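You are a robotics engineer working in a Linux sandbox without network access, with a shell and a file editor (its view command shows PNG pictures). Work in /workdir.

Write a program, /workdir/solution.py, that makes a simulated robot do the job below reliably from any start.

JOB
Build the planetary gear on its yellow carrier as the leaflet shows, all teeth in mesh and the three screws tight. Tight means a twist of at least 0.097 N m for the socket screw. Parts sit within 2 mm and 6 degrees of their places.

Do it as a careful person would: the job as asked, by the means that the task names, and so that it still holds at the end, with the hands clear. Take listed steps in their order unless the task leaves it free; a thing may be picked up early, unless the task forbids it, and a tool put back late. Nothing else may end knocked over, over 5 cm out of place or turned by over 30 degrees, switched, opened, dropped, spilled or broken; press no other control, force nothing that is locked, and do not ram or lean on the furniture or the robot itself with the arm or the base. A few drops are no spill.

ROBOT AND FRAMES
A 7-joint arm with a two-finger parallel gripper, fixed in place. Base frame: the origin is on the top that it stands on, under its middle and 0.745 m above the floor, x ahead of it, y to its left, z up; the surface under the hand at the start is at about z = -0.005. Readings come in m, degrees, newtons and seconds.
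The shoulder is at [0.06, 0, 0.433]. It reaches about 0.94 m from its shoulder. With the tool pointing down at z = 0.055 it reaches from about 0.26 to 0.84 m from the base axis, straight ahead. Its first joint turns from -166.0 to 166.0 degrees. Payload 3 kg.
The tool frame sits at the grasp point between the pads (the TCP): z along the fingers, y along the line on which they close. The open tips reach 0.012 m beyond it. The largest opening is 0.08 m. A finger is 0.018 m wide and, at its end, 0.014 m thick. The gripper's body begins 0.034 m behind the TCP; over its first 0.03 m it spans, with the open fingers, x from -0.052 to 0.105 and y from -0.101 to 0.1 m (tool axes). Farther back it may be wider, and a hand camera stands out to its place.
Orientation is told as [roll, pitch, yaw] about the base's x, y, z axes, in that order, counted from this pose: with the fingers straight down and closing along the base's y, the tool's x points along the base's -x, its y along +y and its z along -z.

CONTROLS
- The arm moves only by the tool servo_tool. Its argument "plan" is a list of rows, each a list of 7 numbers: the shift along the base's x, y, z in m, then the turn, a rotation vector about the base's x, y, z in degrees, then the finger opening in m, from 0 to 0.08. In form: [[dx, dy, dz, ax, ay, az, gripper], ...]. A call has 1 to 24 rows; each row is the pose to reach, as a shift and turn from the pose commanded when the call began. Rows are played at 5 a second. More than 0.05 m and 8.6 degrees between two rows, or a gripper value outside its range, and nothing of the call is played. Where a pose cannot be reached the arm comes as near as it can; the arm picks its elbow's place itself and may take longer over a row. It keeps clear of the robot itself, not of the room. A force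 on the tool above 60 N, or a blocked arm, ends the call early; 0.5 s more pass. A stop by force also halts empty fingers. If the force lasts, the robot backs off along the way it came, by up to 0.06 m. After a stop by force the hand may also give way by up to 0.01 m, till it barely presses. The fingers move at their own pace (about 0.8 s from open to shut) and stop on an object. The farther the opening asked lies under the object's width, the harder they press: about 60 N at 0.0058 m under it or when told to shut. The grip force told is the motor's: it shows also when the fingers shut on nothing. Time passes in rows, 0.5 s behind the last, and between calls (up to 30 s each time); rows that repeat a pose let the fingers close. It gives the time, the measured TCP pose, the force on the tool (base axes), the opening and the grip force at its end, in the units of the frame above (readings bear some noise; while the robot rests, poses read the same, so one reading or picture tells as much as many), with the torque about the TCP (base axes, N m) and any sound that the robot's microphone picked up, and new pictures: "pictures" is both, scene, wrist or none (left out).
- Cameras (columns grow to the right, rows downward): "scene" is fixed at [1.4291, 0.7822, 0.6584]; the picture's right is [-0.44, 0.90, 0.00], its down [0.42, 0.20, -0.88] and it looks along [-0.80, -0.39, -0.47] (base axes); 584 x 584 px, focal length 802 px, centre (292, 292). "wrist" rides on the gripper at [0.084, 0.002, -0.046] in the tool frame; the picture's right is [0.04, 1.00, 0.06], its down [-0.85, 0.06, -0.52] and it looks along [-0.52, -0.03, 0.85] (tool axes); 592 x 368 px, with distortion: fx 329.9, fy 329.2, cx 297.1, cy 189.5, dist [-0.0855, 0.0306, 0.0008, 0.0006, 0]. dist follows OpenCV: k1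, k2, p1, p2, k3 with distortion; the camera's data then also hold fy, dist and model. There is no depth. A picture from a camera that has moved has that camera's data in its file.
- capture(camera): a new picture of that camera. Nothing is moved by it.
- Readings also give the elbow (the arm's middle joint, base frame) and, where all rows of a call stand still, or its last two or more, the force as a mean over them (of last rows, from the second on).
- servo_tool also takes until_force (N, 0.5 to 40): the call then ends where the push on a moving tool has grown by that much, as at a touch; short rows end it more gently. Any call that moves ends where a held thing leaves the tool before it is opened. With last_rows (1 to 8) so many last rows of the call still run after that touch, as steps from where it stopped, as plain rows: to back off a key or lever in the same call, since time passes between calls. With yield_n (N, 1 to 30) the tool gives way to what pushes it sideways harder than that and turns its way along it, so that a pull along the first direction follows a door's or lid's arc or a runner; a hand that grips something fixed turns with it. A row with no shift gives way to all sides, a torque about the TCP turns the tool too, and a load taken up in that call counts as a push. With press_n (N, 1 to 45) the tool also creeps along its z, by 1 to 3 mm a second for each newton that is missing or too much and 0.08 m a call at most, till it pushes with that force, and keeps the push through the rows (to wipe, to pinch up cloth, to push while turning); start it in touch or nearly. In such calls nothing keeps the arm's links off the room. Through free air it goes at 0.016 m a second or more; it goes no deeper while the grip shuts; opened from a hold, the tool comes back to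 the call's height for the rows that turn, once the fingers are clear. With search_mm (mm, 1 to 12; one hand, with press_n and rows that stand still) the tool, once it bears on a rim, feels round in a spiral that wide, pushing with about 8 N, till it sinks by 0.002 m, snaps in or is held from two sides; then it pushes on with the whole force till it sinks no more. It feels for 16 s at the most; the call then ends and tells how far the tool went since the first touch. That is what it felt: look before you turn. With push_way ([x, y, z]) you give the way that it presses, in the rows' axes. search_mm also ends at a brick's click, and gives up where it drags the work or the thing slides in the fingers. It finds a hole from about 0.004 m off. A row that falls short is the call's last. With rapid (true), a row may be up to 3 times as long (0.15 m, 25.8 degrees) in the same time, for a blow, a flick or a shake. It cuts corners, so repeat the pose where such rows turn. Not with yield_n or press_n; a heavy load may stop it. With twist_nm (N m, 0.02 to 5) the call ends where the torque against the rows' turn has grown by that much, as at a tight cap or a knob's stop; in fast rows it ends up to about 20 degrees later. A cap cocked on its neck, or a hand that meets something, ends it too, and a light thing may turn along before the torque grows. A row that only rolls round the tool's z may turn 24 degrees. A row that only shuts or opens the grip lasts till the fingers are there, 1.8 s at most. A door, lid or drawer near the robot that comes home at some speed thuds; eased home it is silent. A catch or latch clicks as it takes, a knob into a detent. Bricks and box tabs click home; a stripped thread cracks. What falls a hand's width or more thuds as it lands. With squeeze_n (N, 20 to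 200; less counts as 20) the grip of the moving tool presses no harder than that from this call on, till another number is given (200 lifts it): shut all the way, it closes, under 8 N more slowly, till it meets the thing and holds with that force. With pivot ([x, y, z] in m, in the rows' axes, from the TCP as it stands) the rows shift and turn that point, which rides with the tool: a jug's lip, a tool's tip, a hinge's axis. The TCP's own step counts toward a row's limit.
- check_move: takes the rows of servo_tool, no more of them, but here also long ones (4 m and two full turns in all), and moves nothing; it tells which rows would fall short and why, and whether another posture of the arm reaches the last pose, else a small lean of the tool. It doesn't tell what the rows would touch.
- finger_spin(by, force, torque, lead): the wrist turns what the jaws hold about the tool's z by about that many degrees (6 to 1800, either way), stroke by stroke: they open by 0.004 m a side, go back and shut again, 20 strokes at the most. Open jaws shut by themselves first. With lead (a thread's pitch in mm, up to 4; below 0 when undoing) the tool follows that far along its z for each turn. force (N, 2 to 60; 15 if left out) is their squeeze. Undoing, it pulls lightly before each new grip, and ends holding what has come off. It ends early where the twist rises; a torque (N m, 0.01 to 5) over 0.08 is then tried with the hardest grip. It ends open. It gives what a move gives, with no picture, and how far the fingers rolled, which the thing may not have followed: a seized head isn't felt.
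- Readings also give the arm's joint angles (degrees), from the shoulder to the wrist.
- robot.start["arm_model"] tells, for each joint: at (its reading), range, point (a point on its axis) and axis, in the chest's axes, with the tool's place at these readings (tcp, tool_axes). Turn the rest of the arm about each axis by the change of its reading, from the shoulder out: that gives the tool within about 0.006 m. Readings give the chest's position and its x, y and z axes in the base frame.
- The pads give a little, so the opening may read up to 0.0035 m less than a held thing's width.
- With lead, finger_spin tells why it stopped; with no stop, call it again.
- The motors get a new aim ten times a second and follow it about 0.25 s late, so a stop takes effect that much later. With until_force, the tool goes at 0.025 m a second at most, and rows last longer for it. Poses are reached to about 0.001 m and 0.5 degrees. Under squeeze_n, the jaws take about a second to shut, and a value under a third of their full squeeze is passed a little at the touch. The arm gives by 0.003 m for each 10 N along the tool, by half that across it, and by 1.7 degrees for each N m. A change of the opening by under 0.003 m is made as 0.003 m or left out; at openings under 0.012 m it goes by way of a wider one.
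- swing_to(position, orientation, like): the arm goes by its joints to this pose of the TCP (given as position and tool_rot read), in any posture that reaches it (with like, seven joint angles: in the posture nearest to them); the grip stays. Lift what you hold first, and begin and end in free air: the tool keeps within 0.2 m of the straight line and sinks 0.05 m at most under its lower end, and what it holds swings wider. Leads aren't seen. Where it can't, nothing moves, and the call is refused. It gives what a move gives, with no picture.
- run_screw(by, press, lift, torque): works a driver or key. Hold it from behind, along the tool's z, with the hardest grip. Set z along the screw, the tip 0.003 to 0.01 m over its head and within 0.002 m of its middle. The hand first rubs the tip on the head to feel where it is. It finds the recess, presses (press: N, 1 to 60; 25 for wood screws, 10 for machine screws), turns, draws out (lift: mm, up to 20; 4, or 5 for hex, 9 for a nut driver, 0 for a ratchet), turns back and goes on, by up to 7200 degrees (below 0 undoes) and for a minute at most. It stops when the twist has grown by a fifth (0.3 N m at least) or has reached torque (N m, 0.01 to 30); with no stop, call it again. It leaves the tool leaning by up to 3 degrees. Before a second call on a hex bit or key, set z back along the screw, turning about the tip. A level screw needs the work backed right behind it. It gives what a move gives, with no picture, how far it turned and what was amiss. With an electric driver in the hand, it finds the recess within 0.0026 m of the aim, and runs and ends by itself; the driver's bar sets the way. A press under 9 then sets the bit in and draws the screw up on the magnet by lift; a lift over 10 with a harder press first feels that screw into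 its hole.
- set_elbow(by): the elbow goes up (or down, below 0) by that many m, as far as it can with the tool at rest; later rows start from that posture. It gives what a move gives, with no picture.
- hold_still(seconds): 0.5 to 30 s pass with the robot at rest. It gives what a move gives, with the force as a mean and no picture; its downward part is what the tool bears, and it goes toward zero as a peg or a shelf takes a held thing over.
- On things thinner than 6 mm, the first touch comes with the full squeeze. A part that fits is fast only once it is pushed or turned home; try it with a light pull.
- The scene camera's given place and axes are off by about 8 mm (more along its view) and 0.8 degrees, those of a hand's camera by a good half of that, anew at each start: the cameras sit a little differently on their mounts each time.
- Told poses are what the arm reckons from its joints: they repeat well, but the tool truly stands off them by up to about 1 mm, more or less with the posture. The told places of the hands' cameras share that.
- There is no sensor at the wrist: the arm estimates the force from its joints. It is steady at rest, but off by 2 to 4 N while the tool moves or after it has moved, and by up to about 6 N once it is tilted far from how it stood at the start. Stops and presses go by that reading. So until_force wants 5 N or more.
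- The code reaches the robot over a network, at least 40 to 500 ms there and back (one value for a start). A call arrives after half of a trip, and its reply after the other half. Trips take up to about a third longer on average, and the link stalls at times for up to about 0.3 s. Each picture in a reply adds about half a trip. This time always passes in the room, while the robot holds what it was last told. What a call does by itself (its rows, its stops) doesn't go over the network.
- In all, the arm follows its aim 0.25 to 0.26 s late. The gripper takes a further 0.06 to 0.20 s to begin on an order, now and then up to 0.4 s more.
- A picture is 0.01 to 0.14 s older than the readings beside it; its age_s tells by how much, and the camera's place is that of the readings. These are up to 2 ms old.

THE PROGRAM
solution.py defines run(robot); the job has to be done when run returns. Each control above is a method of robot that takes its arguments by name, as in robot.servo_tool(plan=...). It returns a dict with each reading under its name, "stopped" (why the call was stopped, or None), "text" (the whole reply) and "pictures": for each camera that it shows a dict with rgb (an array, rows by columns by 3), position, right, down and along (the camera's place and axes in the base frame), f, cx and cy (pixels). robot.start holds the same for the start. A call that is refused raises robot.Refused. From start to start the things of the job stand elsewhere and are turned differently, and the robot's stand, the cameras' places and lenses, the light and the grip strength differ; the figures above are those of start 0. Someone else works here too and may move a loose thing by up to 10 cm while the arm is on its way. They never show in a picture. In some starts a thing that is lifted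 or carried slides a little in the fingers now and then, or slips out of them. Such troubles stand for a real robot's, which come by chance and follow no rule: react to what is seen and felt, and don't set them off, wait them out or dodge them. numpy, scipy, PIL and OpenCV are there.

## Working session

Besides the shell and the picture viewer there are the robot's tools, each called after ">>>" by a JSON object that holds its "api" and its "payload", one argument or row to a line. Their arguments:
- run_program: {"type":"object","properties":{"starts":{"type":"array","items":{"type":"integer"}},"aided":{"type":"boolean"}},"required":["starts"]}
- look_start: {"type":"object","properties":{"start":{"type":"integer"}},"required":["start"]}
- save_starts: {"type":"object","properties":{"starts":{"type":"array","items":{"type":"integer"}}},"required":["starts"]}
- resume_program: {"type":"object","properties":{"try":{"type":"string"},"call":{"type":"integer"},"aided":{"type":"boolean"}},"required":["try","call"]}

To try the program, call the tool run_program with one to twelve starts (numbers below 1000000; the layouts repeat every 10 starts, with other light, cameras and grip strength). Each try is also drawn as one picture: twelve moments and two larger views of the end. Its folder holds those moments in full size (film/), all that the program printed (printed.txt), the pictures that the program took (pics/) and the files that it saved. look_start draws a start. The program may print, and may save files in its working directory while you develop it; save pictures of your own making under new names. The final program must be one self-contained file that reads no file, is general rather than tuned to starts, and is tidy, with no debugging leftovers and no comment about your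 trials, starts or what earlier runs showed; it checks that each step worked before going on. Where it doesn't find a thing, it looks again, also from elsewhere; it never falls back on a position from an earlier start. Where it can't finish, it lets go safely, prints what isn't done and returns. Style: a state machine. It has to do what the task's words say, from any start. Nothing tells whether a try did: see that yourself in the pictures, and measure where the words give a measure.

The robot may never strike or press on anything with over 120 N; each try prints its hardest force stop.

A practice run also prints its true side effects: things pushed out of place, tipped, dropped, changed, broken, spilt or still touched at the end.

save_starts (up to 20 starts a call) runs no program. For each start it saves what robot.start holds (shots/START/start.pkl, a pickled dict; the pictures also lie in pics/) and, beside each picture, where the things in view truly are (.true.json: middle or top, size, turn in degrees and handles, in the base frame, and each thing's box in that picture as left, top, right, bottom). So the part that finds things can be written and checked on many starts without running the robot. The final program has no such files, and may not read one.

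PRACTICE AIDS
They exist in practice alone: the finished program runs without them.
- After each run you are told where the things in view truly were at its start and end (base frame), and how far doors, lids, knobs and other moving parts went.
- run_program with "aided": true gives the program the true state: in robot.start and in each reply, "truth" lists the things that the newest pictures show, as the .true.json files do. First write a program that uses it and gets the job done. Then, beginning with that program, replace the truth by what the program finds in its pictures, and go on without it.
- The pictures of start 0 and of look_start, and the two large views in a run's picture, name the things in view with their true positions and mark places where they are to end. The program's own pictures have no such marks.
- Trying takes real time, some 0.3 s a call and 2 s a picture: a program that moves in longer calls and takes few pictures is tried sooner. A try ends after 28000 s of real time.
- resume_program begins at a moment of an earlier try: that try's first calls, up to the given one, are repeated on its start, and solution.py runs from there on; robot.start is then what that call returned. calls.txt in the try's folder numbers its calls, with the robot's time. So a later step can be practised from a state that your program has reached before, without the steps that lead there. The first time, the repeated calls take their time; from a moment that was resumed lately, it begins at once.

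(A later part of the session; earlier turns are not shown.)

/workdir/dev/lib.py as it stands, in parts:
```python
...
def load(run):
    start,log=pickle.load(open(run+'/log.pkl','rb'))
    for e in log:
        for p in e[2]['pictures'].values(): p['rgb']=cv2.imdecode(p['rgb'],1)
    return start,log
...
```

```bash
cd /workdir && cat src/e_parts.py; cat dev/spy.py; cat dev/mkres.py; cat dev/sm.py; cat dev/ed.py
```

```text
# ---------------------------------------------------------------------------- the loose parts

RED, BLUE, DARK, COOL = (1, 0, 0), (0, 0, 1), (-1, 0, 0), (-1, 0, 1)
LIGHTER, DARKER = (0.5, 0.5, 0.5), (-0.5, -0.5, -0.5)
BRASSY = ((1, 0, 0), (1, 0, -1))
GREY = (-0.3, 0.22)
ALL, FAR, NEAR = 0, 1, -1


@dataclass(frozen=True)
class Kind:
    """A kind of part. Lengths are nominal, in mm; depths count down from its top.

    A cue (mix, a, b, enough) says that a mix of colours is stronger on circle a than on circle b
    or, with no mix, that they differ. A circle is a radius, or a radius and a depth.
    An edge (radius, depth, mix, side) is a circle where the mix rises outward.
    """
    name: str
    count: int
    radius: float
    height: float
    foot: float  # how high above the bench it is laid out
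    seat: float  # how high above the carrier's face its foot belongs
    entry: float  # the height at which its foot first meets the work
    grip: tuple  # the width between the pads, how deep the tips go, and the opening to press on its top
    warmth: tuple  # the range of red over blue on the first circle of its cues
    cues: tuple
    edges: tuple
    teeth: tuple = (0, 0, 0)  # their number, and the circle on which they show

    @property
    def central(self):
        return self.count == 1


BUTTON = Kind(
    "thrust button", 1, radius=10, height=8, foot=0, seat=-4, entry=0, grip=(20, 5, 0), warmth=GREY,
    cues=((BLUE, 8, 13, 0.5), (BLUE, 3, 19, 0.45)),
    edges=((9.9, 0.7, DARKER, ALL),))
WASHER = Kind(
    "thrust washer", 3, radius=15, height=4, foot=18, seat=0, entry=36, grip=(30, 4.5, 18), warmth=(0.3, 3),
    cues=((BRASSY, 9, 5.2, 0.3), (BRASSY, 13, 5.2, 0.3), (None, 13, 17, 0.3)),
    edges=((14.7, 0.7, None, ALL), (6.9, 0.7, RED, ALL)))
BEARING = Kind(
    "needle bearing", 3, radius=9, height=20, foot=9, seat=4, entry=36, grip=(18, 12, 14.5), warmth=(0.35, 3),
    cues=((RED, 7.6, 4, 0.7), (None, 7.8, 11, 0.2)),
    edges=((6.6, 0.2, RED, ALL),))
PLANET = Kind(
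    "planet gear", 3, radius=21, height=20, foot=9, seat=4, entry=36, grip=(41.5, 11, 24), warmth=GREY,
    cues=((BLUE, 12.5, 7.5, 0.8), (BLUE, 14.5, 23, 0.5)),
    edges=((10.5, 0, LIGHTER, ALL), (9.4, 1.2, LIGHTER, ALL)), teeth=(15, 17.5, 0.5))
SUN = Kind(
    "sun gear", 1, radius=17.5, height=62.5, foot=0, seat=4, entry=24, grip=(16, 20, 0), warmth=GREY,
    cues=((BLUE, 4, 10, 0.4), (COOL, (11, 42.5), (24, 42.5), 0.18), (BLUE, (11, 42.5), (19, 42.5), 0.2)),
    edges=((6.05, 0, None, ALL), (8, 2, None, ALL)), teeth=(12, 13.8, 43))
RING = Kind(
    "ring gear", 1, radius=62.7, height=24, foot=0, seat=0, entry=24, grip=(12, 19, 0), warmth=GREY,
    cues=((COOL, 59, 70, 0.2), (COOL, 59, 45, 0.2), (BLUE, 59, 50, 0.3)),
    edges=((62.1, 0, (0.6, 0, -1), ALL),), teeth=(42, 53.8, 0.5))
COLLAR = Kind(
    "spacer collar", 3, radius=12, height=8, foot=18, seat=24, entry=36, grip=(24, 7, 16), warmth=GREY,
    cues=((DARK, 9, 18, 0.4), (COOL, 9, 18, 0.25), (COOL, 9, 1.5, 0.2)),
    edges=((12, 0.7, (1, 0, -0.5), FAR), (12, 7.3, (1, 0, -0.5), NEAR)))
KEEPER = Kind(
    "keeper plate", 1, radius=46, height=22, foot=0, seat=33, entry=66.5, grip=(32, 11, 21), warmth=(-3, -0.4),
    cues=((BLUE, 12, 6, 0.5), (COOL, 12, (52, 13), 0.4)),
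    edges=((8.35, 0, BLUE, ALL),), teeth=(3, 34, 13.2))
SCREW = Kind(
    "socket screw", 3, radius=5, height=26, foot=5.5, seat=27.7, entry=41.8, grip=(10, 5.3, 0), warmth=(-0.3, 0.45),
    cues=((DARK, 3, 8, 0.6), (DARK, 3, 16, 0.7), (COOL, 3, 7.5, 0.2), (COOL, 3, 14, 0.15)),
    edges=((5, 0.4, LIGHTER, FAR), (5, 5.9, LIGHTER, NEAR)))
ORDER = (BUTTON, WASHER, BEARING, PLANET, SUN, RING, COLLAR, KEEPER, SCREW)


@dataclass(eq=False)
class Part:
    kind: Kind
    top: np.ndarray
    unit: float  # the true length of a nominal mm
    turn: float = 0.0  # the bearing of a tooth or arm
    doubt: float = 2 * MM  # about its height

    def shape(self):
        kind, top, unit = self.kind, self.top, self.unit
        if kind is SUN:
            return [Post(top, 8 * unit), Post(top - UP * 42.5 * unit, kind.radius * unit)]
        if kind is KEEPER:
            return [Post(top, 16 * unit), Post(top - UP * 13.2 * unit, kind.radius * unit)]
        return [Post(top, kind.radius * unit, 50 * unit if kind is RING else -1.0)]


def likeness(view, kind, unit, tops):
    """How much each place looks like the top of such a part, from 0 to 1."""
    alive = np.arange(len(tops))

    def ring(circle):
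        radius, depth = np.append(circle, 0)[:2]
        return view.colours(tops[alive] + (spokes(12)[:, None] * radius - UP * depth) * unit)

    def mean(values):
        return np.nansum(values, axis=0) / np.maximum(np.isfinite(values).sum(axis=0), 8)

    warmth = -mean(ring(kind.cues[0][1]) @ COOL)
    score = np.clip(1 + np.minimum(warmth - kind.warmth[0], kind.warmth[1] - warmth) / 0.25, 0, 1)
    for mix, first, second, enough in kind.cues:
        alive = np.flatnonzero(score > 0.1)
        score[alive] *= mean(np.clip(mixed(ring(first) - ring(second), mix) / enough, -0.5, 1))
    return score * (score > 0.1)


def search(views, kind, unit, centre, reach):
    """Likely tops of such parts on the level of a point, as (score, point), the best first."""
    total, weight = 0.0, 0.0
    for view in views:
        plan = Plan(view, centre, reach, 1.25 * MM)
        window = (int(2 * kind.radius * unit / plan.step) + 7,) * 2
        seen = cv2.blur(np.isfinite(plan.colours[..., 0]).astype(np.float32), window)
        spread = cv2.morphologyEx(cv2.patchNaNs(plan.colours), cv2.MORPH_GRADIENT, np.ones(window))
        shown = seen > 0.6
        busy = shown & (np.maximum.reduce(cv2.split(spread)) > 0.4)
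        score, worth = np.zeros((2, *seen.shape), np.float32)
        batches = np.array_split(plan.points[busy], busy.sum() // BATCH + 1)
        score[busy] = np.concatenate([likeness(view, kind, unit, tops) for tops in batches])
        sight = view.place - plan.points[shown]
        worth[shown] = seen[shown] ** 4 * (0.4 * sight[:, 2] / (sight ** 2).sum(axis=1)) ** 2
        total, weight = total + worth * cv2.dilate(score, np.ones((3, 3))), weight + worth
    return plan.peaks(cv2.GaussianBlur(total / (weight + 0.1), (0, 0), 0.7), 0.2, kind.radius * unit, 12)


def sharpest_top(views, part, reach):
    """The place near the part's at which its round edges have the most contrast."""
    ticks = np.arange(-reach, reach + 0.1 * MM, 0.5 * MM)
    heights = np.linspace(-2, 2, 2 * round(2.5 * part.doubt / MM) + 1) * part.doubt
    shifts = np.stack(np.meshgrid(ticks, ticks, heights), axis=-1).reshape(-1, 3)
    score = -0.01 * np.abs(shifts[:, 2] / part.doubt)
    for view in views:
        for radius, depth, mix, side in part.kind.edges:
            ways = spokes(32)[side * spokes(32) @ (part.top - view.place) >= 0, None]
            rim = part.top + shifts + (ways * radius - UP * depth) * part.unit
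            change = mixed(view.colours(rim + ways * 0.7 * MM) - view.colours(rim - ways * 0.7 * MM), mix)
            score = score + np.tanh(np.nan_to_num(change) / 0.5).mean(axis=0)
    return part.top + shifts[score.argmax()]


def fit_edges(views, part, top, slack):
    """The top that suits the edge points near a guess, and the least share of a circle that agrees in a view.

    The arm reckons a little differently in each posture, so the first view may give way sideways to the second.
    """
    parallax = views[0].to_height(top, 1.0) - views[1].to_height(top, 1.0)
    traces = []
    for view, give in zip(views, (heading(bearing(parallax) + 90), 0)):
        for radius, depth, mix, side in part.kind.edges:
            centre = top - UP * depth * part.unit
            points = trace_circle(view, centre, radius * part.unit, slack, mix, 72)
            away = np.cos(np.radians(bearing(points - centre) - bearing(points - view.place)))
            traces.append((view, give, points[side * away >= 0], radius * part.unit, depth * part.unit))

    def misses(values):
        return [apart(view.to_height(points, values[2] - depth) + give * values[4], values) - radius - values[3]
                for view, give, points, radius, depth in traces]

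    def robust_misses(values):
        off = np.concatenate(misses(values)) / (0.2 * MM)
        doubts = [2 * (values[2] - part.top[2]) / part.doubt, values[3] / (0.04 * MM), values[4] / (0.25 * MM)]
        return np.append(np.sign(off) * np.sqrt(np.log1p(off ** 2)), doubts)

    fit = least_squares(robust_misses, np.append(top, (0, 0)), x_scale=MM)
    hits = np.reshape([(np.abs(miss) < 0.35 * MM).sum() for miss in misses(fit.x)], (len(views), -1))
    return fit.x[:3], hits.sum(axis=1).min() / 72


def measure(views, part, reach):
    """The part where its round edges lie in two close views, or None if it is not there."""
    kind, unit, top = part.kind, part.unit, sharpest_top(views, part, reach)
    for slack in (1.5 * MM, 1.3 * MM):
        top, support = fit_edges(views, part, top, slack)
    alike = max(likeness(view, kind, unit, top[None])[0] for view in views)
    turn, clarity = (arm_bearing if kind is KEEPER else tooth_bearing)(views, kind, unit, top)
    NOTE("measure", kind.name, top, "moved", (top - part.top) / MM, "alike", round(alike, 2), "support", round(support, 2), round(turn, 1), round(clarity, 2))
    known = clarity > 0.3 if kind.teeth[0] else alike > 0.2
    if support < 0.35 or not known or abs(top[2] - part.top[2]) > 2.5 * part.doubt:
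        return None
    return replace(part, top=top, turn=turn)


def arm_bearing(views, kind, unit, top):
    """The bearing of one of the keeper's screw holes, and how clearly the three show, from 0 to 1."""
    _, radius, depth = kind.teeth
    angles = np.arange(0, 120, 0.2)
    holes = top - UP * depth * unit + heading(angles + [[0], [120], [240]]) * radius * unit
    inner, outer = (holes + spokes(16)[:, None, None] * size * unit for size in (2.9, 4.5))
    contrast = np.concatenate([(view.colours(outer) - view.colours(inner))[..., 2] for view in views])
    score = ndimage.gaussian_filter1d(np.nan_to_num(contrast).mean(axis=(0, 1)), 3, mode="wrap")
    return angles[score.argmax()], min(score.max() / 0.5, 1)


def tooth_bearing(views, kind, unit, top):
    """The bearing of one tooth, and how clearly the teeth show, from 0 to 1."""
    count, radius, depth = kind.teeth
    if not count:
        return 0.0, 1.0
    angles = np.arange(0, 360, 0.5)
    circles = top - UP * depth * unit + heading(angles) * (radius + np.linspace(-1, 1, 5))[:, None, None] * unit
    wave, power = 0, 1e-9
    for view in views:
        shade = view.colours(circles).mean(axis=0) @ BLUE
        seen = np.isfinite(shade)
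        shade = np.nan_to_num(shade)
        trend, cover = ndimage.uniform_filter1d([shade, seen], len(angles) // count, mode="wrap")
        ripple = (shade - trend) * (cover > 0.999)
        wave, power = wave + ripple @ np.exp(1j * count * np.radians(angles)), power + np.abs(ripple).sum()
    return np.angle(wave, deg=True) / count, abs(wave) / power


_run = run
def run(robot):
    import pickle, time, traceback
    log = []
    def pack():
        for p in log[-1][2]['pictures'].values() if log else ():
            if p['rgb'].ndim == 3: p['rgb'] = cv2.imencode('.png', p['rgb'])[1]
    class Spy:
        start = robot.start
        Refused = robot.Refused
        def __getattr__(self, name):
            def call(**kw):
                pack(); r = getattr(robot, name)(**kw)
                st = [f.name for f in traceback.extract_stack()[:-1]]
                log.append((name, kw, r, st[len(st) - 1 - st[::-1].index('run'):], _state() if name == 'capture' else {}))
                TAG['last'] = r; TAG['n'] = len(log); r['real'] = __import__('os').times().elapsed
                extra = {k: v for k, v in r.items() if k not in KNOWN and not k.startswith('stopped')}
                if extra or r.get('stopped') and 'as was asked' not in r['stopped']: NOTE('!', st[-3], (r.get('stopped') or '')[:70], extra)
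                return r
            return call
    try:
        _run(Spy())
    except BaseException:
        NOTE(traceback.format_exc())
        print('CRASH')
    finally:
        pack()
        pickle.dump((globals().get("_ST", robot.start), log), open('log.pkl', 'wb'))
        NOTE('cpu', round(time.process_time()), __import__('resource').getrusage(0).ru_maxrss // 1024)
TAG = {'n': 0}
KNOWN = ['real', 'text', 'time', 'position', 'tool_rot', 'contact_force', 'wrist_torque', 'opening', 'finger_force', 'joint angles', 'elbow', "joints allow a turn about the tool's z of", 'chest position', 'chest axes', 'truth', 'pictures', 'mean force', 'taken', 'every row is in reach', 'stops so far', 'the tool went since the first touch']
def restore(job, s):
    b = job.bench; K = {k.name: k for k in ORDER}
    mk = lambda p: Part(K[p[0]], np.array(p[1]), *p[2:])
    b.mount, b.cast, b.carrier = s['mount'], s['cast'], Carrier(*s['carrier'])
    b.leaflet, b.key = s['leaflet'] and Box(*s['leaflet']), [Post(*s['key'][0]), Box(*s['key'][1])] if s['key'] and len(s['key']) == 2 else []
    b.fitted = [(K[k], n) for k, n in s['fitted']]; b.loose = [mk(p) for p in s['loose']]
    job.kind, job.number, job.pick, job.put = K.get(s['kind']), s['number'], s['pick'], s.get('put')
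    job.done = {(K[k], n) for k, n in s.get('done', [f for f in s['fitted'] if 'screw' not in f[0]])}; job.calibrated = True
    b.bare, b.load, job.hold, job.rise = s.get('bare', []), s.get('load'), s.get('hold') and Hold(*s['hold']), s.get('rise', 0)
    job.part = s['part'] and next((p for p in b.loose if apart(p.top, s['part'][1]) < 1e-6), mk(s['part']))
_init = Job.__init__
def _keep(self, robot):
    _init(self, robot); TAG['job'] = self
Job.__init__ = _keep
def _state():
    j = TAG['job']; b = j.bench; c = b.carrier
    pp = lambda p: p and (p.kind.name, p.top.copy(), p.unit, p.turn)
    bb = lambda x: x and (x.centre, x.half, x.axes)
    return dict(mount=b.mount, cast=b.cast, carrier=c and (c.centre, c.turn, c.scale), kind=j.kind and j.kind.name, number=j.number,
                part=pp(j.part), pose=j.arm.measured, cmd=j.arm.pose.copy(), width=j.arm.width, fitted=[(k.name, n) for k, n in b.fitted],
                loose=[pp(p) for p in b.loose], leaflet=bb(b.leaflet), key=b.key and [(b.key[0].top, b.key[0].radius), bb(b.key[1])], pick=j.pick, done=[(k.name, n) for k, n in j.done],
                put=j.put, bare=list(b.bare), load=b.load, hold=j.hold and (j.hold.pitch, j.hold.twist), rise=j.rise)
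def NOTE(*a):
    import re
    text = re.sub(r'\s+', ' ', ' '.join(map(str, a)))
    text = re.sub(r'-?\d+\.\d{3,}(e-?\d+)?', lambda m: '%.4g' % round(float(m[0]), 4), text)
    with open('notes.txt', 'a') as f: print(TAG['n'], text, file=f)
np.set_printoptions(precision=4, suppress=True, linewidth=170, legacy='1.25')
if hasattr(Job, 'exp'):
    _exp = Job.exp
    def _guard(self):
        try: return _exp(self)
        except Exception as e: raise SystemError(e)
    Job.exp = _guard
def TRUE(job, *a):
    if 'truth' not in TAG['last']:
        TAG.setdefault('tr', []).append(a[-1] if a[0] else 'x')
        if a[0] == 'end': NOTE('tighten', TAG.pop('tr'))
        return
    r = TAG['last']
    if a[0] == 'before':
        job.robot.capture(camera='scene'); r = job.robot.capture(camera='wrist'); TAG['tr'] = []
    if a[0] == 'end': return NOTE('tighten', ' '.join(TAG['tr']))
    s = [t['yaw'] for t in r['truth'] if t['name'][:8] == 'socket s' and apart(t['centre'], job.put) < .02] + [np.nan]
    c = [t['yaw'] for t in r['truth'] if t['name'][:8] == 'planet c'] + [np.nan]
    if a[0] == 'before': TAG['y0'] = (s[0], c[0]); return
    TAG['tr'].append('%s%.0f' % ('' if a[0] else 'x', wrap(TAG['y0'][0] - s[0])) + ('/%.1f/%.1f' % (wrap(c[0] - TAG['y0'][1]), a[1]) if a[1] or abs(wrap(c[0] - TAG['y0'][1])) > .5 else ''))
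# mkres.py run call state  -> dev/res.py that restores the job's state at that capture call
from lib import *
start,log=load('runs/'+sys.argv[1]); i=int(sys.argv[2])
s=next(e[4] for e in log[:i][::-1] if e[4]); last=dict(next(e[2] for e in log[:i][::-1] if 'position' in e[2]))
if log[i-1][0]!='capture':
    s['cmd']=np.array([*last['position'],s['cmd'][3]+wrap(last['tool_rot'][2]-s['cmd'][3]),0,0]); s['width']=last['opening']
st=dict(start.get('first',start)); pickle.dump((s,st,last),open('/workdir/dev/res.pkl','wb'))
open('/workdir/dev/res.py','w').write(f'''

import pickle as _p
_S, _ST, _LAST = _p.load(open('/workdir/dev/res.pkl', 'rb'))
_b = Bench.__init__
def _bi(self, robot):
    robot.start = _ST
    _b(self, robot)
Bench.__init__ = _bi
_fc = Job.find_carrier
def _first(self):
    Job.find_carrier = _fc
    restore(self, _S)
    self.arm.reading, self.arm.pose, self.arm.opening = _LAST, _S.get('cmd', _S['pose']), min(_S['width'], 0.08)
    return self.{sys.argv[3]}
Job.find_carrier = _first
''')
# compact summary of runs: sm.py PREFIX [-v]
import sys,glob,re
V='-v' in sys.argv
num=lambda s:[float(x) for x in re.findall(r'-?(?:\d+\.?\d*(?:e-?\d+)?|inf)',s)]
for d in sorted(glob.glob('/workdir/runs/'+sys.argv[1]+'*')):
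    out=[]; cur=[]; odd=False
    def flush():
        global cur,odd
        if cur and (odd or V): out.append(' '.join(cur))
        cur=[]; odd=False
    for l in open(d+'/notes.txt'):
        n,_,l=l.strip().partition(' '); w=l.split(' ')[0]
        if w=='=====': flush(); t=l.split(); cur=[f"[{n}]"+(t[1] if t[1] in('planet','sun','ring','keeper') else t[2])+t[3]]
        elif w=='measure':
            v=num(l); bad=abs(v[5])>2.5 or v[6]<.35 or v[7]<.5 or v[9]<.45
            if V or bad: cur.append(f'z{v[5]:.1f},a{v[6]:.1f},s{v[7]:.1f}'+(f',c{v[9]}' if v[9]<.45 else '')); odd|=bad
        elif w=='replan': v=num(l); cur.append(f'p{v[1]:.0f}') if len(v)>1 and v[1] else 0
        elif w=='inserted': v=num(l); cur.append(f"i{v[2]:.1f}"); odd|=v[2]>2 and 'True' in l and ('ring0' not in cur[0] or 'bearing' in cur[0] or len(cur)>3)
        elif w in('searched','rocked'): v=num(l[l.index('['):]); cur.append(f"{w}({v[0]:.1f},{v[1]:.1f},{v[2]:.1f})"); odd=True
        elif w=='seat': v=num(l); cur.append('seat'+','.join(f'{x:.1f}' for x in v)); odd|=max(map(abs,v))>1.5
        elif w in('keeper','proud'): cur.append(w[0]+'%.1f'%num(l)[0])
        elif w=='tighten': cur.append(l[8:].replace('0.0','0').replace(', ',' ').replace("'",'')); odd|=V or '-t' in sys.argv
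        elif w=='carrier':
            v=num(l)
            if 'None' in l: cur.append('nocar'); odd=True
            elif max(abs(v[2]),abs(v[3]))>2.2 or abs(v[5])>1.5: cur.append(f'car({v[2]:.1f},{v[3]:.1f},{v[5]:.1f})'); odd=True
        elif w=='sync': v=num(l); cur.append('sync%.1f'%sum(x*x for x in v[:3])**.5)
        elif w=='elbow': cur.append('e%.2f'%num(l)[0]) if V else 0
        elif w=='elbow2': v=num(l[6:]); bad=v[0]>.12 or max(map(abs,v[8:11]))>1.3; odd|=bad; cur.append('E%.2f/%.1f'%(v[0],max(map(abs,v[8:11])))) if bad else 0
        elif w=='swing': cur.append('swing'); odd=True
        elif w=='TROUBLE': cur.append(f'!!{n} '+l[8:110]); odd=True
        elif w=='Traceback': cur.append(l[-500:]); odd=True
        elif w=='!' and 'would fall' not in l and 'sank and' not in l and 'torque grew' not in l and not re.match(r"! \w+ \{'hardest",l): cur.append(f'!{n}'+l[1:100]); odd=True
    flush(); print('##',d[14:],open(d+'/printed.txt').read().strip()[:150]); print(('\n' if V else ' | ').join(out))
def sub(f,a,b,n=1):
    f='/workdir/'+(f if '/' in f else 'src/'+f); s=open(f).read(); assert s.count(a)>=1,(f,a)
    assert n==0 or s.count(a)==1,('many',a)
    open(f,'w').write(s.replace(a,b))
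def cut(f,a,b,new):
    f='/workdir/src/'+f; s=open(f).read(); i=s.index(a); j=s.index(b,i) if b else len(s)
    open(f,'w').write(s[:i]+new+s[j:])
```

```bash
cd /workdir && cat src/b_view.py src/c_space.py; ls runs | tail -30; cat dev/calls.py; cat dev/exp.py
```

```text
# ---------------------------------------------------------------------------- pictures

class View:
    """A picture with its camera. Colours are logarithmic, so that light only adds to them."""

    def __init__(self, picture):
        self.told_place = np.array(picture["position"], dtype=float)
        axes = np.array([picture["right"], picture["down"], picture["along"]]).T
        self.told_axes = Rotation.from_matrix(axes).as_matrix()
        self.place, self.axes = self.told_place, self.told_axes
        self.focal = np.array([picture["f"], picture.get("fy", picture["f"])])
        self.middle = np.array([picture["cx"], picture["cy"]]) - 0.5
        self.dist = np.array(picture.get("dist", np.zeros(5)), dtype=float)
        smooth = cv2.GaussianBlur(np.asarray(picture["rgb"], dtype=np.float32), (0, 0), 0.6)
        self.image = np.log(smooth + 12)
        self.cast = np.zeros(3, dtype=np.float32)

    def remount(self, mount):
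        """Corrects the told camera by a shift and a turn in its own axes."""
        self.place = self.told_place + self.told_axes @ mount[:3]
        self.axes = self.told_axes @ Rotation.from_rotvec(mount[3:]).as_matrix()

    def blank(self, corners):
        """Takes out the pixels that a convex body hides."""
        pixels = self.pixels(corners, limit=9.0)
        pixels = pixels[pixels[:, 0] > -9000]
        if len(pixels) > 2:
            mask = np.zeros(self.image.shape[:2], np.uint8)
            cv2.fillConvexPoly(mask, cv2.convexHull(pixels.astype(np.int32)), 1)
            self.image[mask > 0] = np.nan

    def _distort(self, x, y):
        k1, k2, p1, p2, k3 = self.dist
        r2 = x * x + y * y
        gain = 1 + r2 * (k1 + r2 * (k2 + r2 * k3)) + 2 * (p1 * y + p2 * x)
        return x * gain + p2 * r2, y * gain + p1 * r2

    def pixels(self, points, limit=2.5):
        """Where rows of points show in the picture; far outside it for those beyond the lens's model."""
        local = self.axes.T @ points.T - (self.place @ self.axes)[:, None]
        x, y = local[:2] / np.maximum(local[2], 1e-4)
        pixels = self._distort(x, y) * self.focal[:, None] + self.middle[:, None]
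        return np.column_stack(np.where(x * x + y * y > limit, -1e4, pixels))

    def to_height(self, points, height):
        """Slides points along their lines of sight to another height."""
        sight = points - self.place
        return self.place + sight * (height - self.place[2]) / sight[..., 2:]

    def colours(self, points):
        """The colour seen at each point; NaN where it is out of view."""
        flat = points.reshape(-1, 3)
        seen = np.empty(flat.shape, np.float32)
        for first in range(0, len(flat), BATCH):
            pixels = self.pixels(flat[first:first + BATCH]).astype(np.float32)[None]
            seen[first:first + BATCH] = cv2.remap(self.image, pixels, None, cv2.INTER_LINEAR, borderValue=(np.nan,) * 3)
        return (seen - self.cast).reshape(points.shape)

    def grain(self, point):
        """The size of a pixel at that point."""
        return np.linalg.norm(point - self.place) / self.focal[0]


class Plan:
    """A picture redrawn from above, on the level plane through a point."""

    def __init__(self, view, centre, reach, step):
        ticks = np.arange(-reach, reach + step / 2, step)
        self.points = np.stack(np.broadcast_arrays(centre[0] + ticks, centre[1] + ticks[:, None], centre[2]), axis=-1)
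        self.colours = view.colours(self.points)
        self.step = step

    def around(self, layer, radius, count):
        """For every cell, the layer's values at so many places on a circle round it."""
        layer = np.ascontiguousarray(layer, dtype=np.float32)
        flags = cv2.INTER_LINEAR | cv2.WARP_INVERSE_MAP
        return np.array([cv2.warpAffine(layer, np.array([[1, 0, x], [0, 1, y]]), layer.shape,
                                        flags=flags, borderValue=np.nan)
                         for x, y, _ in spokes(count) * radius / self.step])

    def peaks(self, score, least, spacing, most):
        """The best local maxima of a score, as (value, point)."""
        score = np.nan_to_num(score, nan=-9.0)
        tops = ndimage.maximum_filter(score, 2 * int(spacing / self.step) + 1)
        chosen = (score == tops) & (score > least)
        order = np.argsort(-score[chosen])[:most]
        return list(zip(score[chosen][order], self.points[chosen][order]))


def yellowness(colours):
    return np.minimum(colours[..., 0], colours[..., 1]) - colours[..., 2]


def mixed(change, mix):
    """A change of colour along a mix of red, green and blue, or the best of several; with no mix, its size."""
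    return np.linalg.norm(change, axis=-1) if mix is None else (change @ np.atleast_2d(mix).T).max(axis=-1)


def share(contrast, enough):
    """How far a contrast is there all round (first axis), from 0 to 1."""
    return np.clip(np.nan_to_num(contrast) / enough, -0.5, 1).mean(axis=0)


def trace_circle(view, centre, radius, slack, mix, count):
    """Edge points near a level circle. A mix of colours rises outward there."""
    step = min(view.grain(centre) / 3, slack / 4)
    offsets = np.arange(-slack, slack + step / 2, step)
    ways = spokes(count)
    profile = np.exp(view.colours(centre + ways[:, None] * (radius + offsets)[:, None]))
    slope = ndimage.gaussian_filter1d(profile, 1.5, axis=1, order=1, mode="nearest")
    slope = mixed(slope, mix)
    seen = np.isfinite(slope).all(axis=1)
    slope = np.nan_to_num(slope)
    best = slope.argmax(axis=1)
    inner = np.clip(best, 1, len(offsets) - 2)
    before, top, after = (slope[np.arange(count), inner + k] for k in (-1, 0, 1))
    fine = 0.5 * (after - before) / np.maximum(2 * top - before - after, 1e-6)
    good = seen & (best == inner) & (top * view.grain(centre) / step > 1.5)
    return (centre + ways * (radius + offsets[inner] + fine * step)[:, None])[good]


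def fit_circle(points, centre, radius):
    """Middle, radius and scatter of the level circle through most of the points."""
    guess = np.array([centre[0], centre[1], radius])
    weight = np.ones(len(points))
    for _ in range(8):
        distance = apart(points, guess)
        slopes = np.column_stack([(points[:, :2] - guess[:2]) / distance[:, None], np.ones(len(points))])
        miss = distance - guess[2]
        change = np.linalg.lstsq(slopes * weight[:, None], miss * weight, rcond=1e-3)[0]
        guess += change
        miss = np.abs(miss - slopes @ change)
        weight = 1 / np.hypot(1, miss / (1.5 * np.median(miss) + 0.03 * MM))
    return np.array([guess[0], guess[1], centre[2]]), guess[2], np.median(miss)


# ---------------------------------------------------------------------------- room to move

@dataclass
class Post:
    """An upright cylinder or tube that reaches down to the bench."""
    top: np.ndarray
    radius: float
    bore: float = -1.0

    def distance(self, points):
        out = np.hypot(points[..., 0] - self.top[0], points[..., 1] - self.top[1])
        side = np.maximum(out - self.radius, self.bore - out)
        over = points[..., 2] - self.top[2]
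        return np.hypot(np.maximum(side, 0), np.maximum(over, 0)) + np.minimum(np.maximum(side, over), 0)


@dataclass
class Box:
    centre: np.ndarray
    half: tuple
    axes: np.ndarray = field(default_factory=lambda: np.eye(3))

    def distance(self, points):
        out = np.abs((points - self.centre) @ self.axes) - self.half
        return np.linalg.norm(np.maximum(out, 0), axis=-1) + np.minimum(out.max(axis=-1), 0)

    def lattice(self):
        ticks = np.array(np.meshgrid(*[np.linspace(-1, 1, 11)] * 3)).reshape(3, -1).T
        return self.centre + ticks * self.half @ self.axes.T


ROBOT_BODY = [
    Box(np.array([-0.01, 0.045, 0.088]), (0.16, 0.175, 0.015)),
    Post(np.array([0.0, 0.0, 0.08]), 0.125),
    Post(np.array([*SHOULDER, 0.125]), 0.074),
    Post(np.array([*SHOULDER, 0.5]), 0.062),
    Box(np.array([*SHOULDER, 0.42]), (0.085, 0.085, 0.09)),
]


def prism(low, high, spacing):
    """Points on the skin of a body between two rectangles (x from, x to, y from, y to, z)."""
    low, high = np.array(low), np.array(high)
    sizes = (low[1] - low[0], low[3] - low[2], high[4] - low[4])
    u, v, w = np.meshgrid(*(np.linspace(0, 1, int(abs(size) / spacing) + 2) for size in sizes))
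    skin = (u % 1 == 0) | (v % 1 == 0) | (w == 0)
    u, v, cut = u[skin], v[skin], low + w[skin][:, None] * (high - low)
    return np.column_stack([cut[:, 0] + u * (cut[:, 1] - cut[:, 0]),
                            cut[:, 2] + v * (cut[:, 3] - cut[:, 2]), cut[:, 4]]) * MM


def finger_points(opening, side, spare=0.0, spacing=4.5):
    pad = opening / 2 / MM
    return prism((-9 - spare, 9 + spare, pad - spare, pad + 14 + spare, 12 + spare),
                 (-9.3 - spare, 9.3 + spare, pad - spare, pad + 28 + spare, -34), spacing) * (1, side, 1)


class Body:
    """The arm's kinematics and the hand's shape."""

    def __init__(self, start):
        model = start["arm_model"]
        chest, axes = np.array(start["chest position"]), np.array(start["chest axes"])
        self.rest = np.radians(model["at"])
        self.limits = np.radians(model["range"])
        self.joint_points = np.array(model["point"]) @ axes + chest
        self.joint_axes = np.array(model["axis"]) @ axes
        self.tcp = np.array(start["position"])
        self.tool = tool_axes(np.concatenate([self.tcp, start["tool_rot"][::-1]]))
        camera = View(start["pictures"]["wrist"])
        self.lens = (camera.place - self.tcp) @ self.tool
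        self.lens_axes = self.tool.T @ camera.axes
        self.field = 0.95 * camera.middle / camera.focal
        housing = prism((-16, 16, -16, 16, 4), (-16, 16, -16, 16, -30), 8) @ self.lens_axes.T + self.lens
        self.hand = np.concatenate([
            prism((-21, 21, -102, 102, -34), (-32, 32, -103, 103, -110), 9),
            prism((-52, -20, -18, 18, -46), (-52, -20, -18, 18, -90), 9),
            prism((-48, 48, -90, 60, -110), (-52, 52, -60, 60, -250), 25),
            np.linspace((0.03, 0, -0.095), housing.mean(axis=0), 8), housing])

    def forward(self, joints):
        """Joint points, joint axes, TCP and tool axes for rows of joint angles."""
        turn, shift = np.tile(np.eye(3), (len(joints), 1, 1)), np.zeros((len(joints), 3))
        points, axes = [], []
        for point, axis, angle in zip(self.joint_points, self.joint_axes, (joints - self.rest).T):
            points.append(turn @ point + shift)
            axes.append(turn @ axis)
            turn = turn @ Rotation.from_rotvec(angle[:, None] * axis).as_matrix()
            shift = points[-1] - turn @ point
        return np.stack(points, axis=1), np.stack(axes, axis=1), turn @ self.tcp + shift, turn @ self.tool

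    def poses(self, joints):
        """The tool's poses for rows of joint angles in degrees."""
        _, _, tcp, tool = self.forward(np.radians(joints))
        return np.hstack([tcp, Rotation.from_matrix(tool @ TOOL_DOWN).as_euler("xyz", degrees=True)[:, ::-1]])

    def elbow_lean(self, joints):
        """How far the elbow stands beside the upright plane through shoulder and wrist."""
        points = self.forward(np.radians([joints]))[0][0]
        return abs((points[3, :2] - SHOULDER) @ heading(bearing(points[5, :2] - SHOULDER) + 90)[:2])

    def solve(self, poses):
        """Joint angles (degrees) with the elbow up for rows of poses, and which of them are reached."""
        azimuth = bearing(poses[:, :2] - SHOULDER)
        joints = np.tile([0.0, 25, 0, 120, 0, 35, 0], (len(poses), 1))
        joints[:, 0], joints[:, 6] = azimuth, azimuth - poses[:, 3]
        joints, wanted = np.radians(joints), tool_axes(poses)
        low, high = self.limits[:, 0] + 0.03, self.limits[:, 1] - 0.03
        low[3] = np.radians(33)
        ease = np.array([1, 1, 0.5, 1, 1, 1, 1])
        for _ in range(25):
            points, axes, tcp, tool = self.forward(joints)
            twist = Rotation.from_matrix(wanted @ tool.transpose(0, 2, 1)).as_rotvec()
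            miss = np.hstack([poses[:, :3] - tcp, 0.3 * twist])
            slopes = np.concatenate([np.cross(axes, tcp[:, None] - points), 0.3 * axes], axis=2) * ease[:, None]
            pull = np.linalg.solve(slopes.transpose(0, 2, 1) @ slopes + 2e-4 * np.eye(6), miss[..., None])
            change = (slopes @ pull)[..., 0] * ease
            change /= np.maximum(1, np.abs(change).max(axis=1, keepdims=True) / 0.35)
            joints = np.clip(joints + change, low, high)
        return np.degrees(joints), np.linalg.norm(miss, axis=1) < 0.5 * MM

    def strain(self, poses, obstacles):
        """How awkward each pose is for the arm; infinite if it is out of reach or a link would touch."""
        joints, reached = self.solve(poses)
        points = self.forward(np.radians(joints))[0]
        forearm = np.linspace(points[:, 3], points[:, 5], 6, axis=1)
        for obstacle in obstacles:
            reached &= obstacle.distance(forearm).min(axis=1) > 0.055
        limits = np.degrees(self.limits)
        margin = np.minimum(joints - limits[:, 0], limits[:, 1] - joints)
        cost = (np.maximum(0, 1 - margin / 20) ** 2).sum(axis=1) + (joints[:, 2] / 60) ** 2
        cost += np.maximum(0, (55 - joints[:, 3]) / 20) ** 2 + (joints[:, 4] / 120) ** 2
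        return np.where(reached, cost, np.inf)

    def clearance(self, poses, opening, obstacles, load=None, enough=0.03):
        """The least gap between the obstacles and the hand (with a load in tool axes) at each pose."""
        groups = [(finger_points(opening, 1), 0), (finger_points(opening, -1), 0), (self.hand, 2 * MM)]
        if load is not None:
            groups.append((load, 0))
        axes = tool_axes(poses).transpose(0, 2, 1)
        gaps = np.full(len(poses), enough)
        for skin, spare in groups:
            for patch in np.array_split(skin, len(skin) // 150 + 1):
                middle = patch.mean(axis=0)
                size = np.linalg.norm(patch - middle, axis=1).max() + spare
                middles = middle @ axes + poses[:, :3]
                for obstacle in obstacles:
                    near = np.flatnonzero((obstacle.distance(middles) - size < gaps) & (gaps > -2 * MM))
                    if len(near):
                        points = patch @ axes[near] + poses[near, None, :3]
                        gaps[near] = np.minimum(gaps[near], obstacle.distance(points).min(axis=1) - spare)
        return gaps

    def sees(self, points, poses):
        """Whether all the points are in the picture, above the fingers, at each pose."""
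        local = ((points - poses[:, None, :3]) @ tool_axes(poses) - self.lens) @ self.lens_axes
        place = local[..., :2] / local[..., 2:] / self.field
        return np.all((np.abs(place).max(axis=-1) < 1) & (place[..., 1] < 0.65), axis=1)

    def with_lens_at(self, place, poses):
        """The poses shifted so that the hand's camera is at that place."""
        return shifted(poses, place - poses[..., :3] - tool_axes(poses) @ self.lens)

    def aimed_at(self, point, distance, poses):
        """The poses shifted so that the point lies in the middle of the picture."""
        return self.with_lens_at(point - tool_axes(poses) @ self.lens_axes[:, 2] * distance, poses)


def poses_at(point, yaws, pitches):
    """All these attitudes at one point, with the yaw in the range of the wrist."""
    middle = bearing(point[:2] - SHOULDER) + 45
    return np.array([[*point, middle + wrap(yaw - middle), pitch, 0.0] for pitch in pitches for yaw in yaws])


def line(start, goal):
    return np.linspace(start, goal, int(np.linalg.norm(goal[:3] - start[:3]) / 0.015) + 2)


def arc(start, goal, height):
    """Poses from one to another: up to a height, round the robot's column, and down."""
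    ends = np.array([start, goal])
    count = int(max(apart(start, goal) / 0.015, np.abs(goal[3:] - start[3:]).max() / 8)) + 2
    level = np.linspace(start, goal, count)
    radii = np.linspace(*apart(ends, SHOULDER), count)
    level[:, :2] = SHOULDER + heading(np.linspace(*bearing(ends[:, :2] - SHOULDER), count))[:, :2] * radii[:, None]
    level[:, 2] = np.maximum(level[:, 2], height)
    return np.vstack([line(start, level[0]), level[1:], line(level[-1], goal)])
020_start26
021_start26
022_start34
022_start38
023_start34
024_start34
025_start34
026_start34
027_start40
027_start41
027_start42
027_start43
027_start44
027_start45
027_start46
027_start47
027_start48
027_start49
028_start40
031_start40
031_start51
031_start52
031_start53
031_start54
031_start55
031_start56
031_start57
031_start58
031_start59
032_start53
from lib import *
start,log=load('runs/'+sys.argv[1]); a,b=int(sys.argv[2]),int(sys.argv[3])
for i,(n,kw,r,st,tag) in list(enumerate(log,1))[a-1:b]:
    if 'position' in r: print(i,[x for x in st if x not in ('play','play_all')][-2:],{k:v for k,v in kw.items() if k!='plan'},len(kw.get('plan',[])),r['position'],r['tool_rot'],'F',r['contact_force'],'w',r['opening'],r['finger_force'],(r['stopped'] or '')[11:24])
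    else: print(i,n)
def exp(self):
    b, arm = self.bench, self.arm
    arm.opening = 0
    def say(t): NOTE(t, arm.reading['position'], arm.reading['tool_rot'], arm.reading['contact_force'], arm.reading['wrist_torque'], arm.width, (arm.reading['stopped'] or '')[:60])
    p = arm.pose.copy()
    for f in (10, 16, 22, 30):
        arm.play([at_height(p, arm.pose[2])] * 8, press_n=f, push_way=[0, 0, -1]); say(f)
        if arm.measured[2] < 0.04: break
    arm.jaws(0.021); say('open'); arm.go([at_height(p, 0.09)], 0.06)
    self.bench.fitted.append((self.kind, self.number))
    try: self.check_seat()
    except Trouble as t: NOTE(t)
Job.exp = exp
```

View /workdir/start0/pics/000_scene.png

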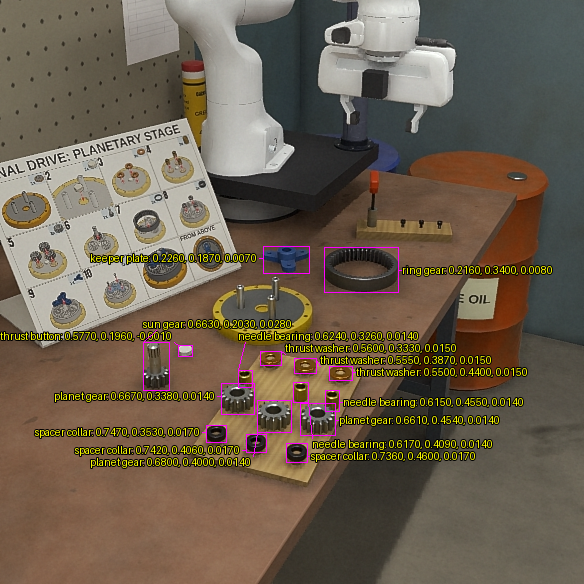

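```bash
cd /workdir && cat runs/032_start53/notes.txt | cut -c1-220; python3 dev/sm.py 031 -t | sed 's/ \[before[^]]*\]//g; s/ nocar//g' | sed "s/ ![0-9]* raise_elbow[^}]*}//g" | cut -c1-1500
```

```text
1 10 [0.5319, 0.1069, 0.048] [0.0, -0.1, 54.5] [-2.7, -0.4, 10.9] [0.23, -0.1, -0.08] 0.0155 
2 16 [0.5321, 0.1066, 0.0423] [0.1, -0.1, 54.5] [-3.7, -1.5, 12.7] [0.2, -0.05, -0.01] 0.0155 
3 22 [0.532, 0.1071, 0.0376] [0.0, -0.1, 54.5] [-6.3, -1.4, 21.1] [0.1, 0.05, -0.03] 0.0155 
4 open [0.5318, 0.1072, 0.0375] [0.1, -0.1, 54.5] [-0.5, 1.9, 2.7] [0.12, -0.21, 0.08] 0.0215 
5 sync [-0.2 0.2 -6.4 0. 0.4 0.1]
9 carrier 0.02 0 (array([ 0.2822, 0.1788, -0.1693]), 0.0153)
14 seat [-0.0082]
14 cpu 1 112
## 031_start40 
!46 look_down_at {'out of reach, approached as far as the arm can': 'row 1'} | [422]sun0 z-0.0,a0.0,s1.5 !!428 the sun gear is not where it was | [506]sun0 !!506 no sun gear is found !525 look_down_at {'out of reach, approached as far as the arm can': 'row 1'} | [549]sun0 z0.2,a0.3,s1.1 i0.4 seat-0.0 | [662]collar1 z-0.8,a0.8,s0.4 p-12 i0.1 seat0.3 | [696]collar2 swing p24 swing i1.2 seat0.3 | [799]screw0 !800 look_at_part {'out of reach, approached as far as the arm can': 'row 1'} z-1.6,a1.0,s0.4 i0.4 k0.3 p6.4 p-0.0 | [911]screw1 i-1.0 k0.3 p6.4 p-0.0 | [1028]screw2 !1029 look_at_part {'out of reach, approached as far as the arm can': 'row 1'} swing z-1.4,a1.0,s0.5 p-12 i0.4 k0.3 p6.4 p-0.1
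## 031_start51 
!46 look_down_at {'out of reach, approached as far as the arm can': 'row 1'} | [605]keeper0 !606 look_at_part {'out of reach, approached as far as the arm can': 'row 1'} i0.4 seat-0.2 | [639]screw0 swing p38 i0.5 k0.1 p6.0 p0.1 | [764]screw1 p44 i-0.0 k0.2 p5.8 p0.0 | [883]screw2 p44 i0.8 k0.1 p5.9 p-0.2
## 031_start52 
!46 look_down_at {'out of reach, approached as far as the arm can': 'row 1'} | [180]washer2 i37.1 i0.9 seat-0.1 | [423]sun0 !424 look_at_part {'out of reach, approached as far as the arm can': 'row 1'} swing p24 i-0.2 seat-0.3 | [623]keeper0 !624 look_at_part {'out of reach, approached as far as the arm can': 'row 1'} i0.3 seat0.2 | [663]screw0 swing p38 i0.3 k0.4 p5.1 p-0.1 | [803]screw1 p44 i-0.9 k0.3 p5.4 p0.1 | [911]screw2 p32 swing i0.6 k0.1 p5.5 p0.2
## 031_start53 Not done, because the needle bearing does not go in: 3 x needle bearing not fitted; 3 x planet gear not fitted; 1 x sun gear not fitted; 1 x ring gear
[75]button0 p-6 !89 look_at_carrier {'out of reach, approached as far as the arm can': 'row 1'} i1.1 seat0.1 | [110]washer0 !126 go stopped in row 7: the held thing left the tool; the commanded pose is {} !!126 a move ended early (stopped in row 7: the held thing left the tool; the commanded pose is now the meas | [283]bearing0 p6 p6 i24.0 i15.2 i15.2 i15.1 i15.1 i15.0 searched(-6.4,-1.2,6.3) car(-4.7,-1.7,2.4) seat5.7 !!327 the needle bearing is not in its seat | [375]bearing0 z-0.1,a0.3,s0.5 sync7.1 sync7.0 !!388 a move fell short car(9.8,4.8,5.8) | [443]bearing0 i29.6 i10.5 i10.5 i10.5 i10.3 i10.2 seat10.2 !!479 the needle bearing is not in its seat !495 look_down_at {'out of reach, approached as far as the arm can': 'row 1'} | [528]bearing0 z6.7,a0.6,s0.3 !!534 the needle bearing is not where it was | [621]bearing0 p-12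 i28.4 i28.4 i28.4 i28.4 i28.4 searched(-2.3,-2.9,28.4) searched(-11.8,-2.8,28.1) !!647 the needle bearing does not go in sync5.5 car(-12.3,-1.3,2.9) i28.0 i28.0 i28.0 i28.0 i27.9 searched(-0.5,5.2,27.7) searched(-7.8,9.7,27.2) !!667 the needle bearing does not go in sync5.0 car(-7.5,10.4,3.2) !688 look_down_at {'out of reach, approached as far as the arm can': 'row 1'} | [727]bearing0 i27.3 i27.3 i27.3 i27.2 i27.2 searched(-7.0,3.0,26.9) searched(-5.4,3.6,26.6) !!754 the needle bearing does not go in sync4.1
## 031_start54 
!46 look_down_at {'out of reach, approached as far as the arm can': 'row 1'} | [107]washer0 i34.0 i1.1 seat0.5 | [531]collar1 !532 look_at_part {'out of reach, approached as far as the arm can': 'row 1'} p-12 i0.1 seat0.7 | [633]screw0 p44 i0.3 k0.3 p6.0 p0.3 p0.4 | [748]screw1 p38 i-0.1 k0.3 p6.0 p0.0 | [860]screw2 swing p44 swing p44 swing i0.3 k0.6 p5.4 p0.0
## 031_start55 
!46 look_down_at {'out of reach, approached as far as the arm can': 'row 1'} | [145]washer1 i34.2 i0.6 seat0.2 | [181]washer2 i34.4 i0.9 seat0.1 | [456]ring0 p38 p38 i6.1 seat0.4,0.1,0.1 | [575]collar2 !576 look_at_part {'out of reach, approached as far as the arm can': 'row 1'} p-12 i0.7 seat0.1 | [643]screw0 p24 i1.7 k0.2 p6.9 p0.1 | [728]screw1 z-3.0,a1.0,s0.8 p38 i0.2 k0.3 p6.8 p-0.1 | [840]screw2 !841 look_at_part {'out of reach, approached as far as the arm can': 'row 1'} z-3.0,a1.0,s0.8 p44 i0.2 k0.1 p6.8 p-0.1
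## 031_start56 Not done, because no socket screw is found: 1 x socket screw not tight
!46 look_down_at {'out of reach, approached as far as the arm can': 'row 1'} | [73]button0 p12 !!84 the thrust button is not in the fingers sync0.3 sync2.7 swing | [319]bearing1 !332 go stopped in row 4: the held thing left the tool; the commanded pose is {} !!332 a move ended early (stopped in row 4: the held thing left the tool; the commanded pose is now the meas | [415]bearing2 p-12 i27.7 i-0.7 seat-0.1 | [588]ring0 p6 i30.9 i10.8 seat0.1,0.1,0.3 | [701]collar2 p-12 i9.5 i-0.7 seat0.2 | [769]screw0 z-2.5,a0.9,s0.8 p-12 i1.0 k0.0 p6.1 p0.2 | [851]screw1 !852 look_at_part {'out of reach, approached as far as the arm can': 'row 1'} z-2.5,a1.0,s1.0 p32 i0.1 k0.1 p6.1 p0.1 sync1.7 sync1.7 sync2.1 | [970]screw2 z-2.7,a1.0,s0.8 p-12 car(-20.4,6.3,12.1) i11.6 i11.6 i11.6 i11.6 i11.3 searched(1.6,-1.5,11.4) searched(-3.4,-2.5,11.4) !!997 the socket screw does not go in sync5.0 car(-3.4,-1.7,-1.8) i11.5 i11.4 i11.4 i11.4 i11.4 searched(-0.8,-2.2,11.4) searched(-1.3,3.2,11.4) !!1017 the socket screw does not go in sync2.5 car(-1.7,3.3,-0.4) | [1052]screw2 z-3.3,a1.0,s0.8 p24 swing p24 i11.3 i11.2 i11.2 i11.2 i11.1 searched(2.0,-0.3,11.3) searched(-2.5,-3.2,11.1) !!1102 the socket screw does not go in sync4.1 car(-2.5,-2.1,-1.4) i11.0 i10.9 i10.9 i10.9 i11.1 searched(0.5,-0.6,11.1) searched(-4.3,-1.9,11.0) !!1122 the socket screw does not go in sync4.1 !1127 go stopped in row 4: the held thing left the tool; the commanded pose is {'heard': 'thud'} !!1127 a move ended early (stopped in
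## 031_start57 
[106]washer0 !122 go stopped in row 6: the held thing left the tool; the commanded pose is {'heard': 'thud'} !!122 a move ended early (stopped in row 6: the held thing left the tool; the commanded pose is now the meas !139 look_down_at {'out of reach, approached as far as the arm can': 'row 1'} | [178]washer0 !200 probe stopped in row 16: the force on the tool passed its limit at 60 N (the {} i0.9 seat0.4 | [248]washer2 i35.8 i0.3 seat0.8 | [352]bearing2 !366 look_at_carrier {'out of reach, approached as far as the arm can': 'row 1'} i0.6 seat0.7 | [492]sun0 z-0.3,a0.0,s1.1 !!498 the sun gear is not where it was !517 look_down_at {'out of reach, approached as far as the arm can': 'row 1'} | [571]sun0 !!571 no sun gear is found !590 look_down_at {'out of reach, approached as far as the arm can': 'row 1'} | [791]keeper0 p44 i1.1 !825 probe stopped in row 19: the force on the tool passed its limit at 60 N (the {} !826 probe stopped in row 3: the force on the tool passed its limit at 60 N (the {} seat0.7 | [828]screw0 i-0.5 k0.6 p6.5 p0.3 | [940]screw1 z-2.4,a1.0,s0.3 !!946 the socket screw is not where it was !965 look_down_at {'out of reach, approached as far as the arm can': 'row 1'} | [974]screw1 z-2.7,a0.9,s0.4 i-0.8 k1.0 p6.3 p-0.0 | [1079]screw2 p-12 !1095 look_at_carrier {'out of reach, approached as far as the arm can': 'row 1'} i1.4 k0.9 p6.3 p-0.1
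## 031_start58 
!46 look_down_at {'out of reach, approached as far as the arm can': 'row 1'} | [70]button0 p-6 i1.2 swing seat-0.1 | [228]bearing0 i30.9 i1.0 seat0.0 | [436]sun0 z-0.5,a0.3,s1.6 p-12 i-0.6 !464 touch {'out of reach, approached as far as the arm can': 'row 1'} seat-0.5 | [649]screw0 i0.9 swing k-0.1 p5.4 p0.1 | [781]screw1 p-6 i-1.0 k0.0 p5.1 p-0.2 | [884]screw2 p32 i0.3 k-0.1 p5.1 p0.1
## 031_start59 
!46 look_down_at {'out of reach, approached as far as the arm can': 'row 1'} | [177]washer2 i33.0 i0.9 seat0.4 | [247]bearing1 z1.0,a1.0,s0.1 !!253 the needle bearing is not where it was !287 look_down_at {'out of reach, approached as far as the arm can': 'row 1'} | [370]planet0 i5.9 i5.9 i5.8 i5.8 i5.8 seat0.4 | [479]sun0 !480 look_at_part {'out of reach, approached as far as the arm can': 'row 1'} p-6 i1.1 seat-0.1 | [591]collar1 !592 look_at_part {'out of reach, approached as far as the arm can': 'row 1'} p32 i2.7 i2.6 i2.5 i2.5 i2.5 seat0.4 | [633]collar2 p32 !648 go stopped in row 7: the held thing left the tool; the commanded pose is {} !!648 a move ended early (stopped in row 7: the held thing left the tool; the commanded pose is now the meas swing | [694]collar2 p6 i11.1 i1.1 seat0.6 | [762]screw0 p32 i-0.8 k0.3 p4.8 p-0.3 | [834]screw1 swing p50 !!863 the carrier is not where it was car(8.8,11.6,4.8) !!868 the carrier is not where it was | [902]screw1 p50 !!915 the carrier is not where it was !!920 the carrier is not where it was | [954]screw1 p50 !!967 the carrier is not where it was !!972 the carrier is not where it was | [1006]screw1 z-1.0,a1.0,s0.4 p56 i-0.3 k0.3 p5.0 p0.1 | [1079]screw2 p50 car(-3.5,4.7,-11.3) i0.5 k0.4 p4.7 p0.2
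```

```bash
cd /workdir && cat > dev/slips.py <<'E'
from lib import *
import glob
for d in sorted(glob.glob('/workdir/runs/*')):
    try: notes=open(d+'/notes.txt').read()
    except: continue
    if 'held thing left' not in notes and 'slipped' not in notes and 'not in the fingers' not in notes: continue
    try: start,log=pickle.load(open(d+'/log.pkl','rb'))
    except Exception as e: print(d,'nolog'); continue
    kind=None; ng=0; g=None
    for i,(n,kw,r,st,tag) in enumerate(log,1):
        if tag: kind=tag.get('kind')
        if 'shut' in st and 'grasp' in st: ng+=1; g=r
        if 'held thing left' in (r.get('stopped') or ''):
            print(d[14:],i,kind,'grasp#',ng,[x for x in st if x not in('play','play_all','run','_run')][:3],'dt %.1f'%(r['time']-g['time']),'d',np.round((np.array(r['position'])-g['position'])*1000),r.get('heard'))
E
cd dev && python3 slips.py
```

```text
Traceback (most recent call last):
  File "/workdir/dev/slips.py", line 14, in <module>
    print(d[14:],i,kind,'grasp#',ng,[x for x in st if x not in('play','play_all','run','_run')][:3],'dt %.1f'%(r['time']-g['time']),'d',np.round((np.array(r['position'])-g['position'])*1000),r.get('heard'))
                                                                                                                         ~^^^^^^^^
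TypeError: 'NoneType' object is not subscriptable
```

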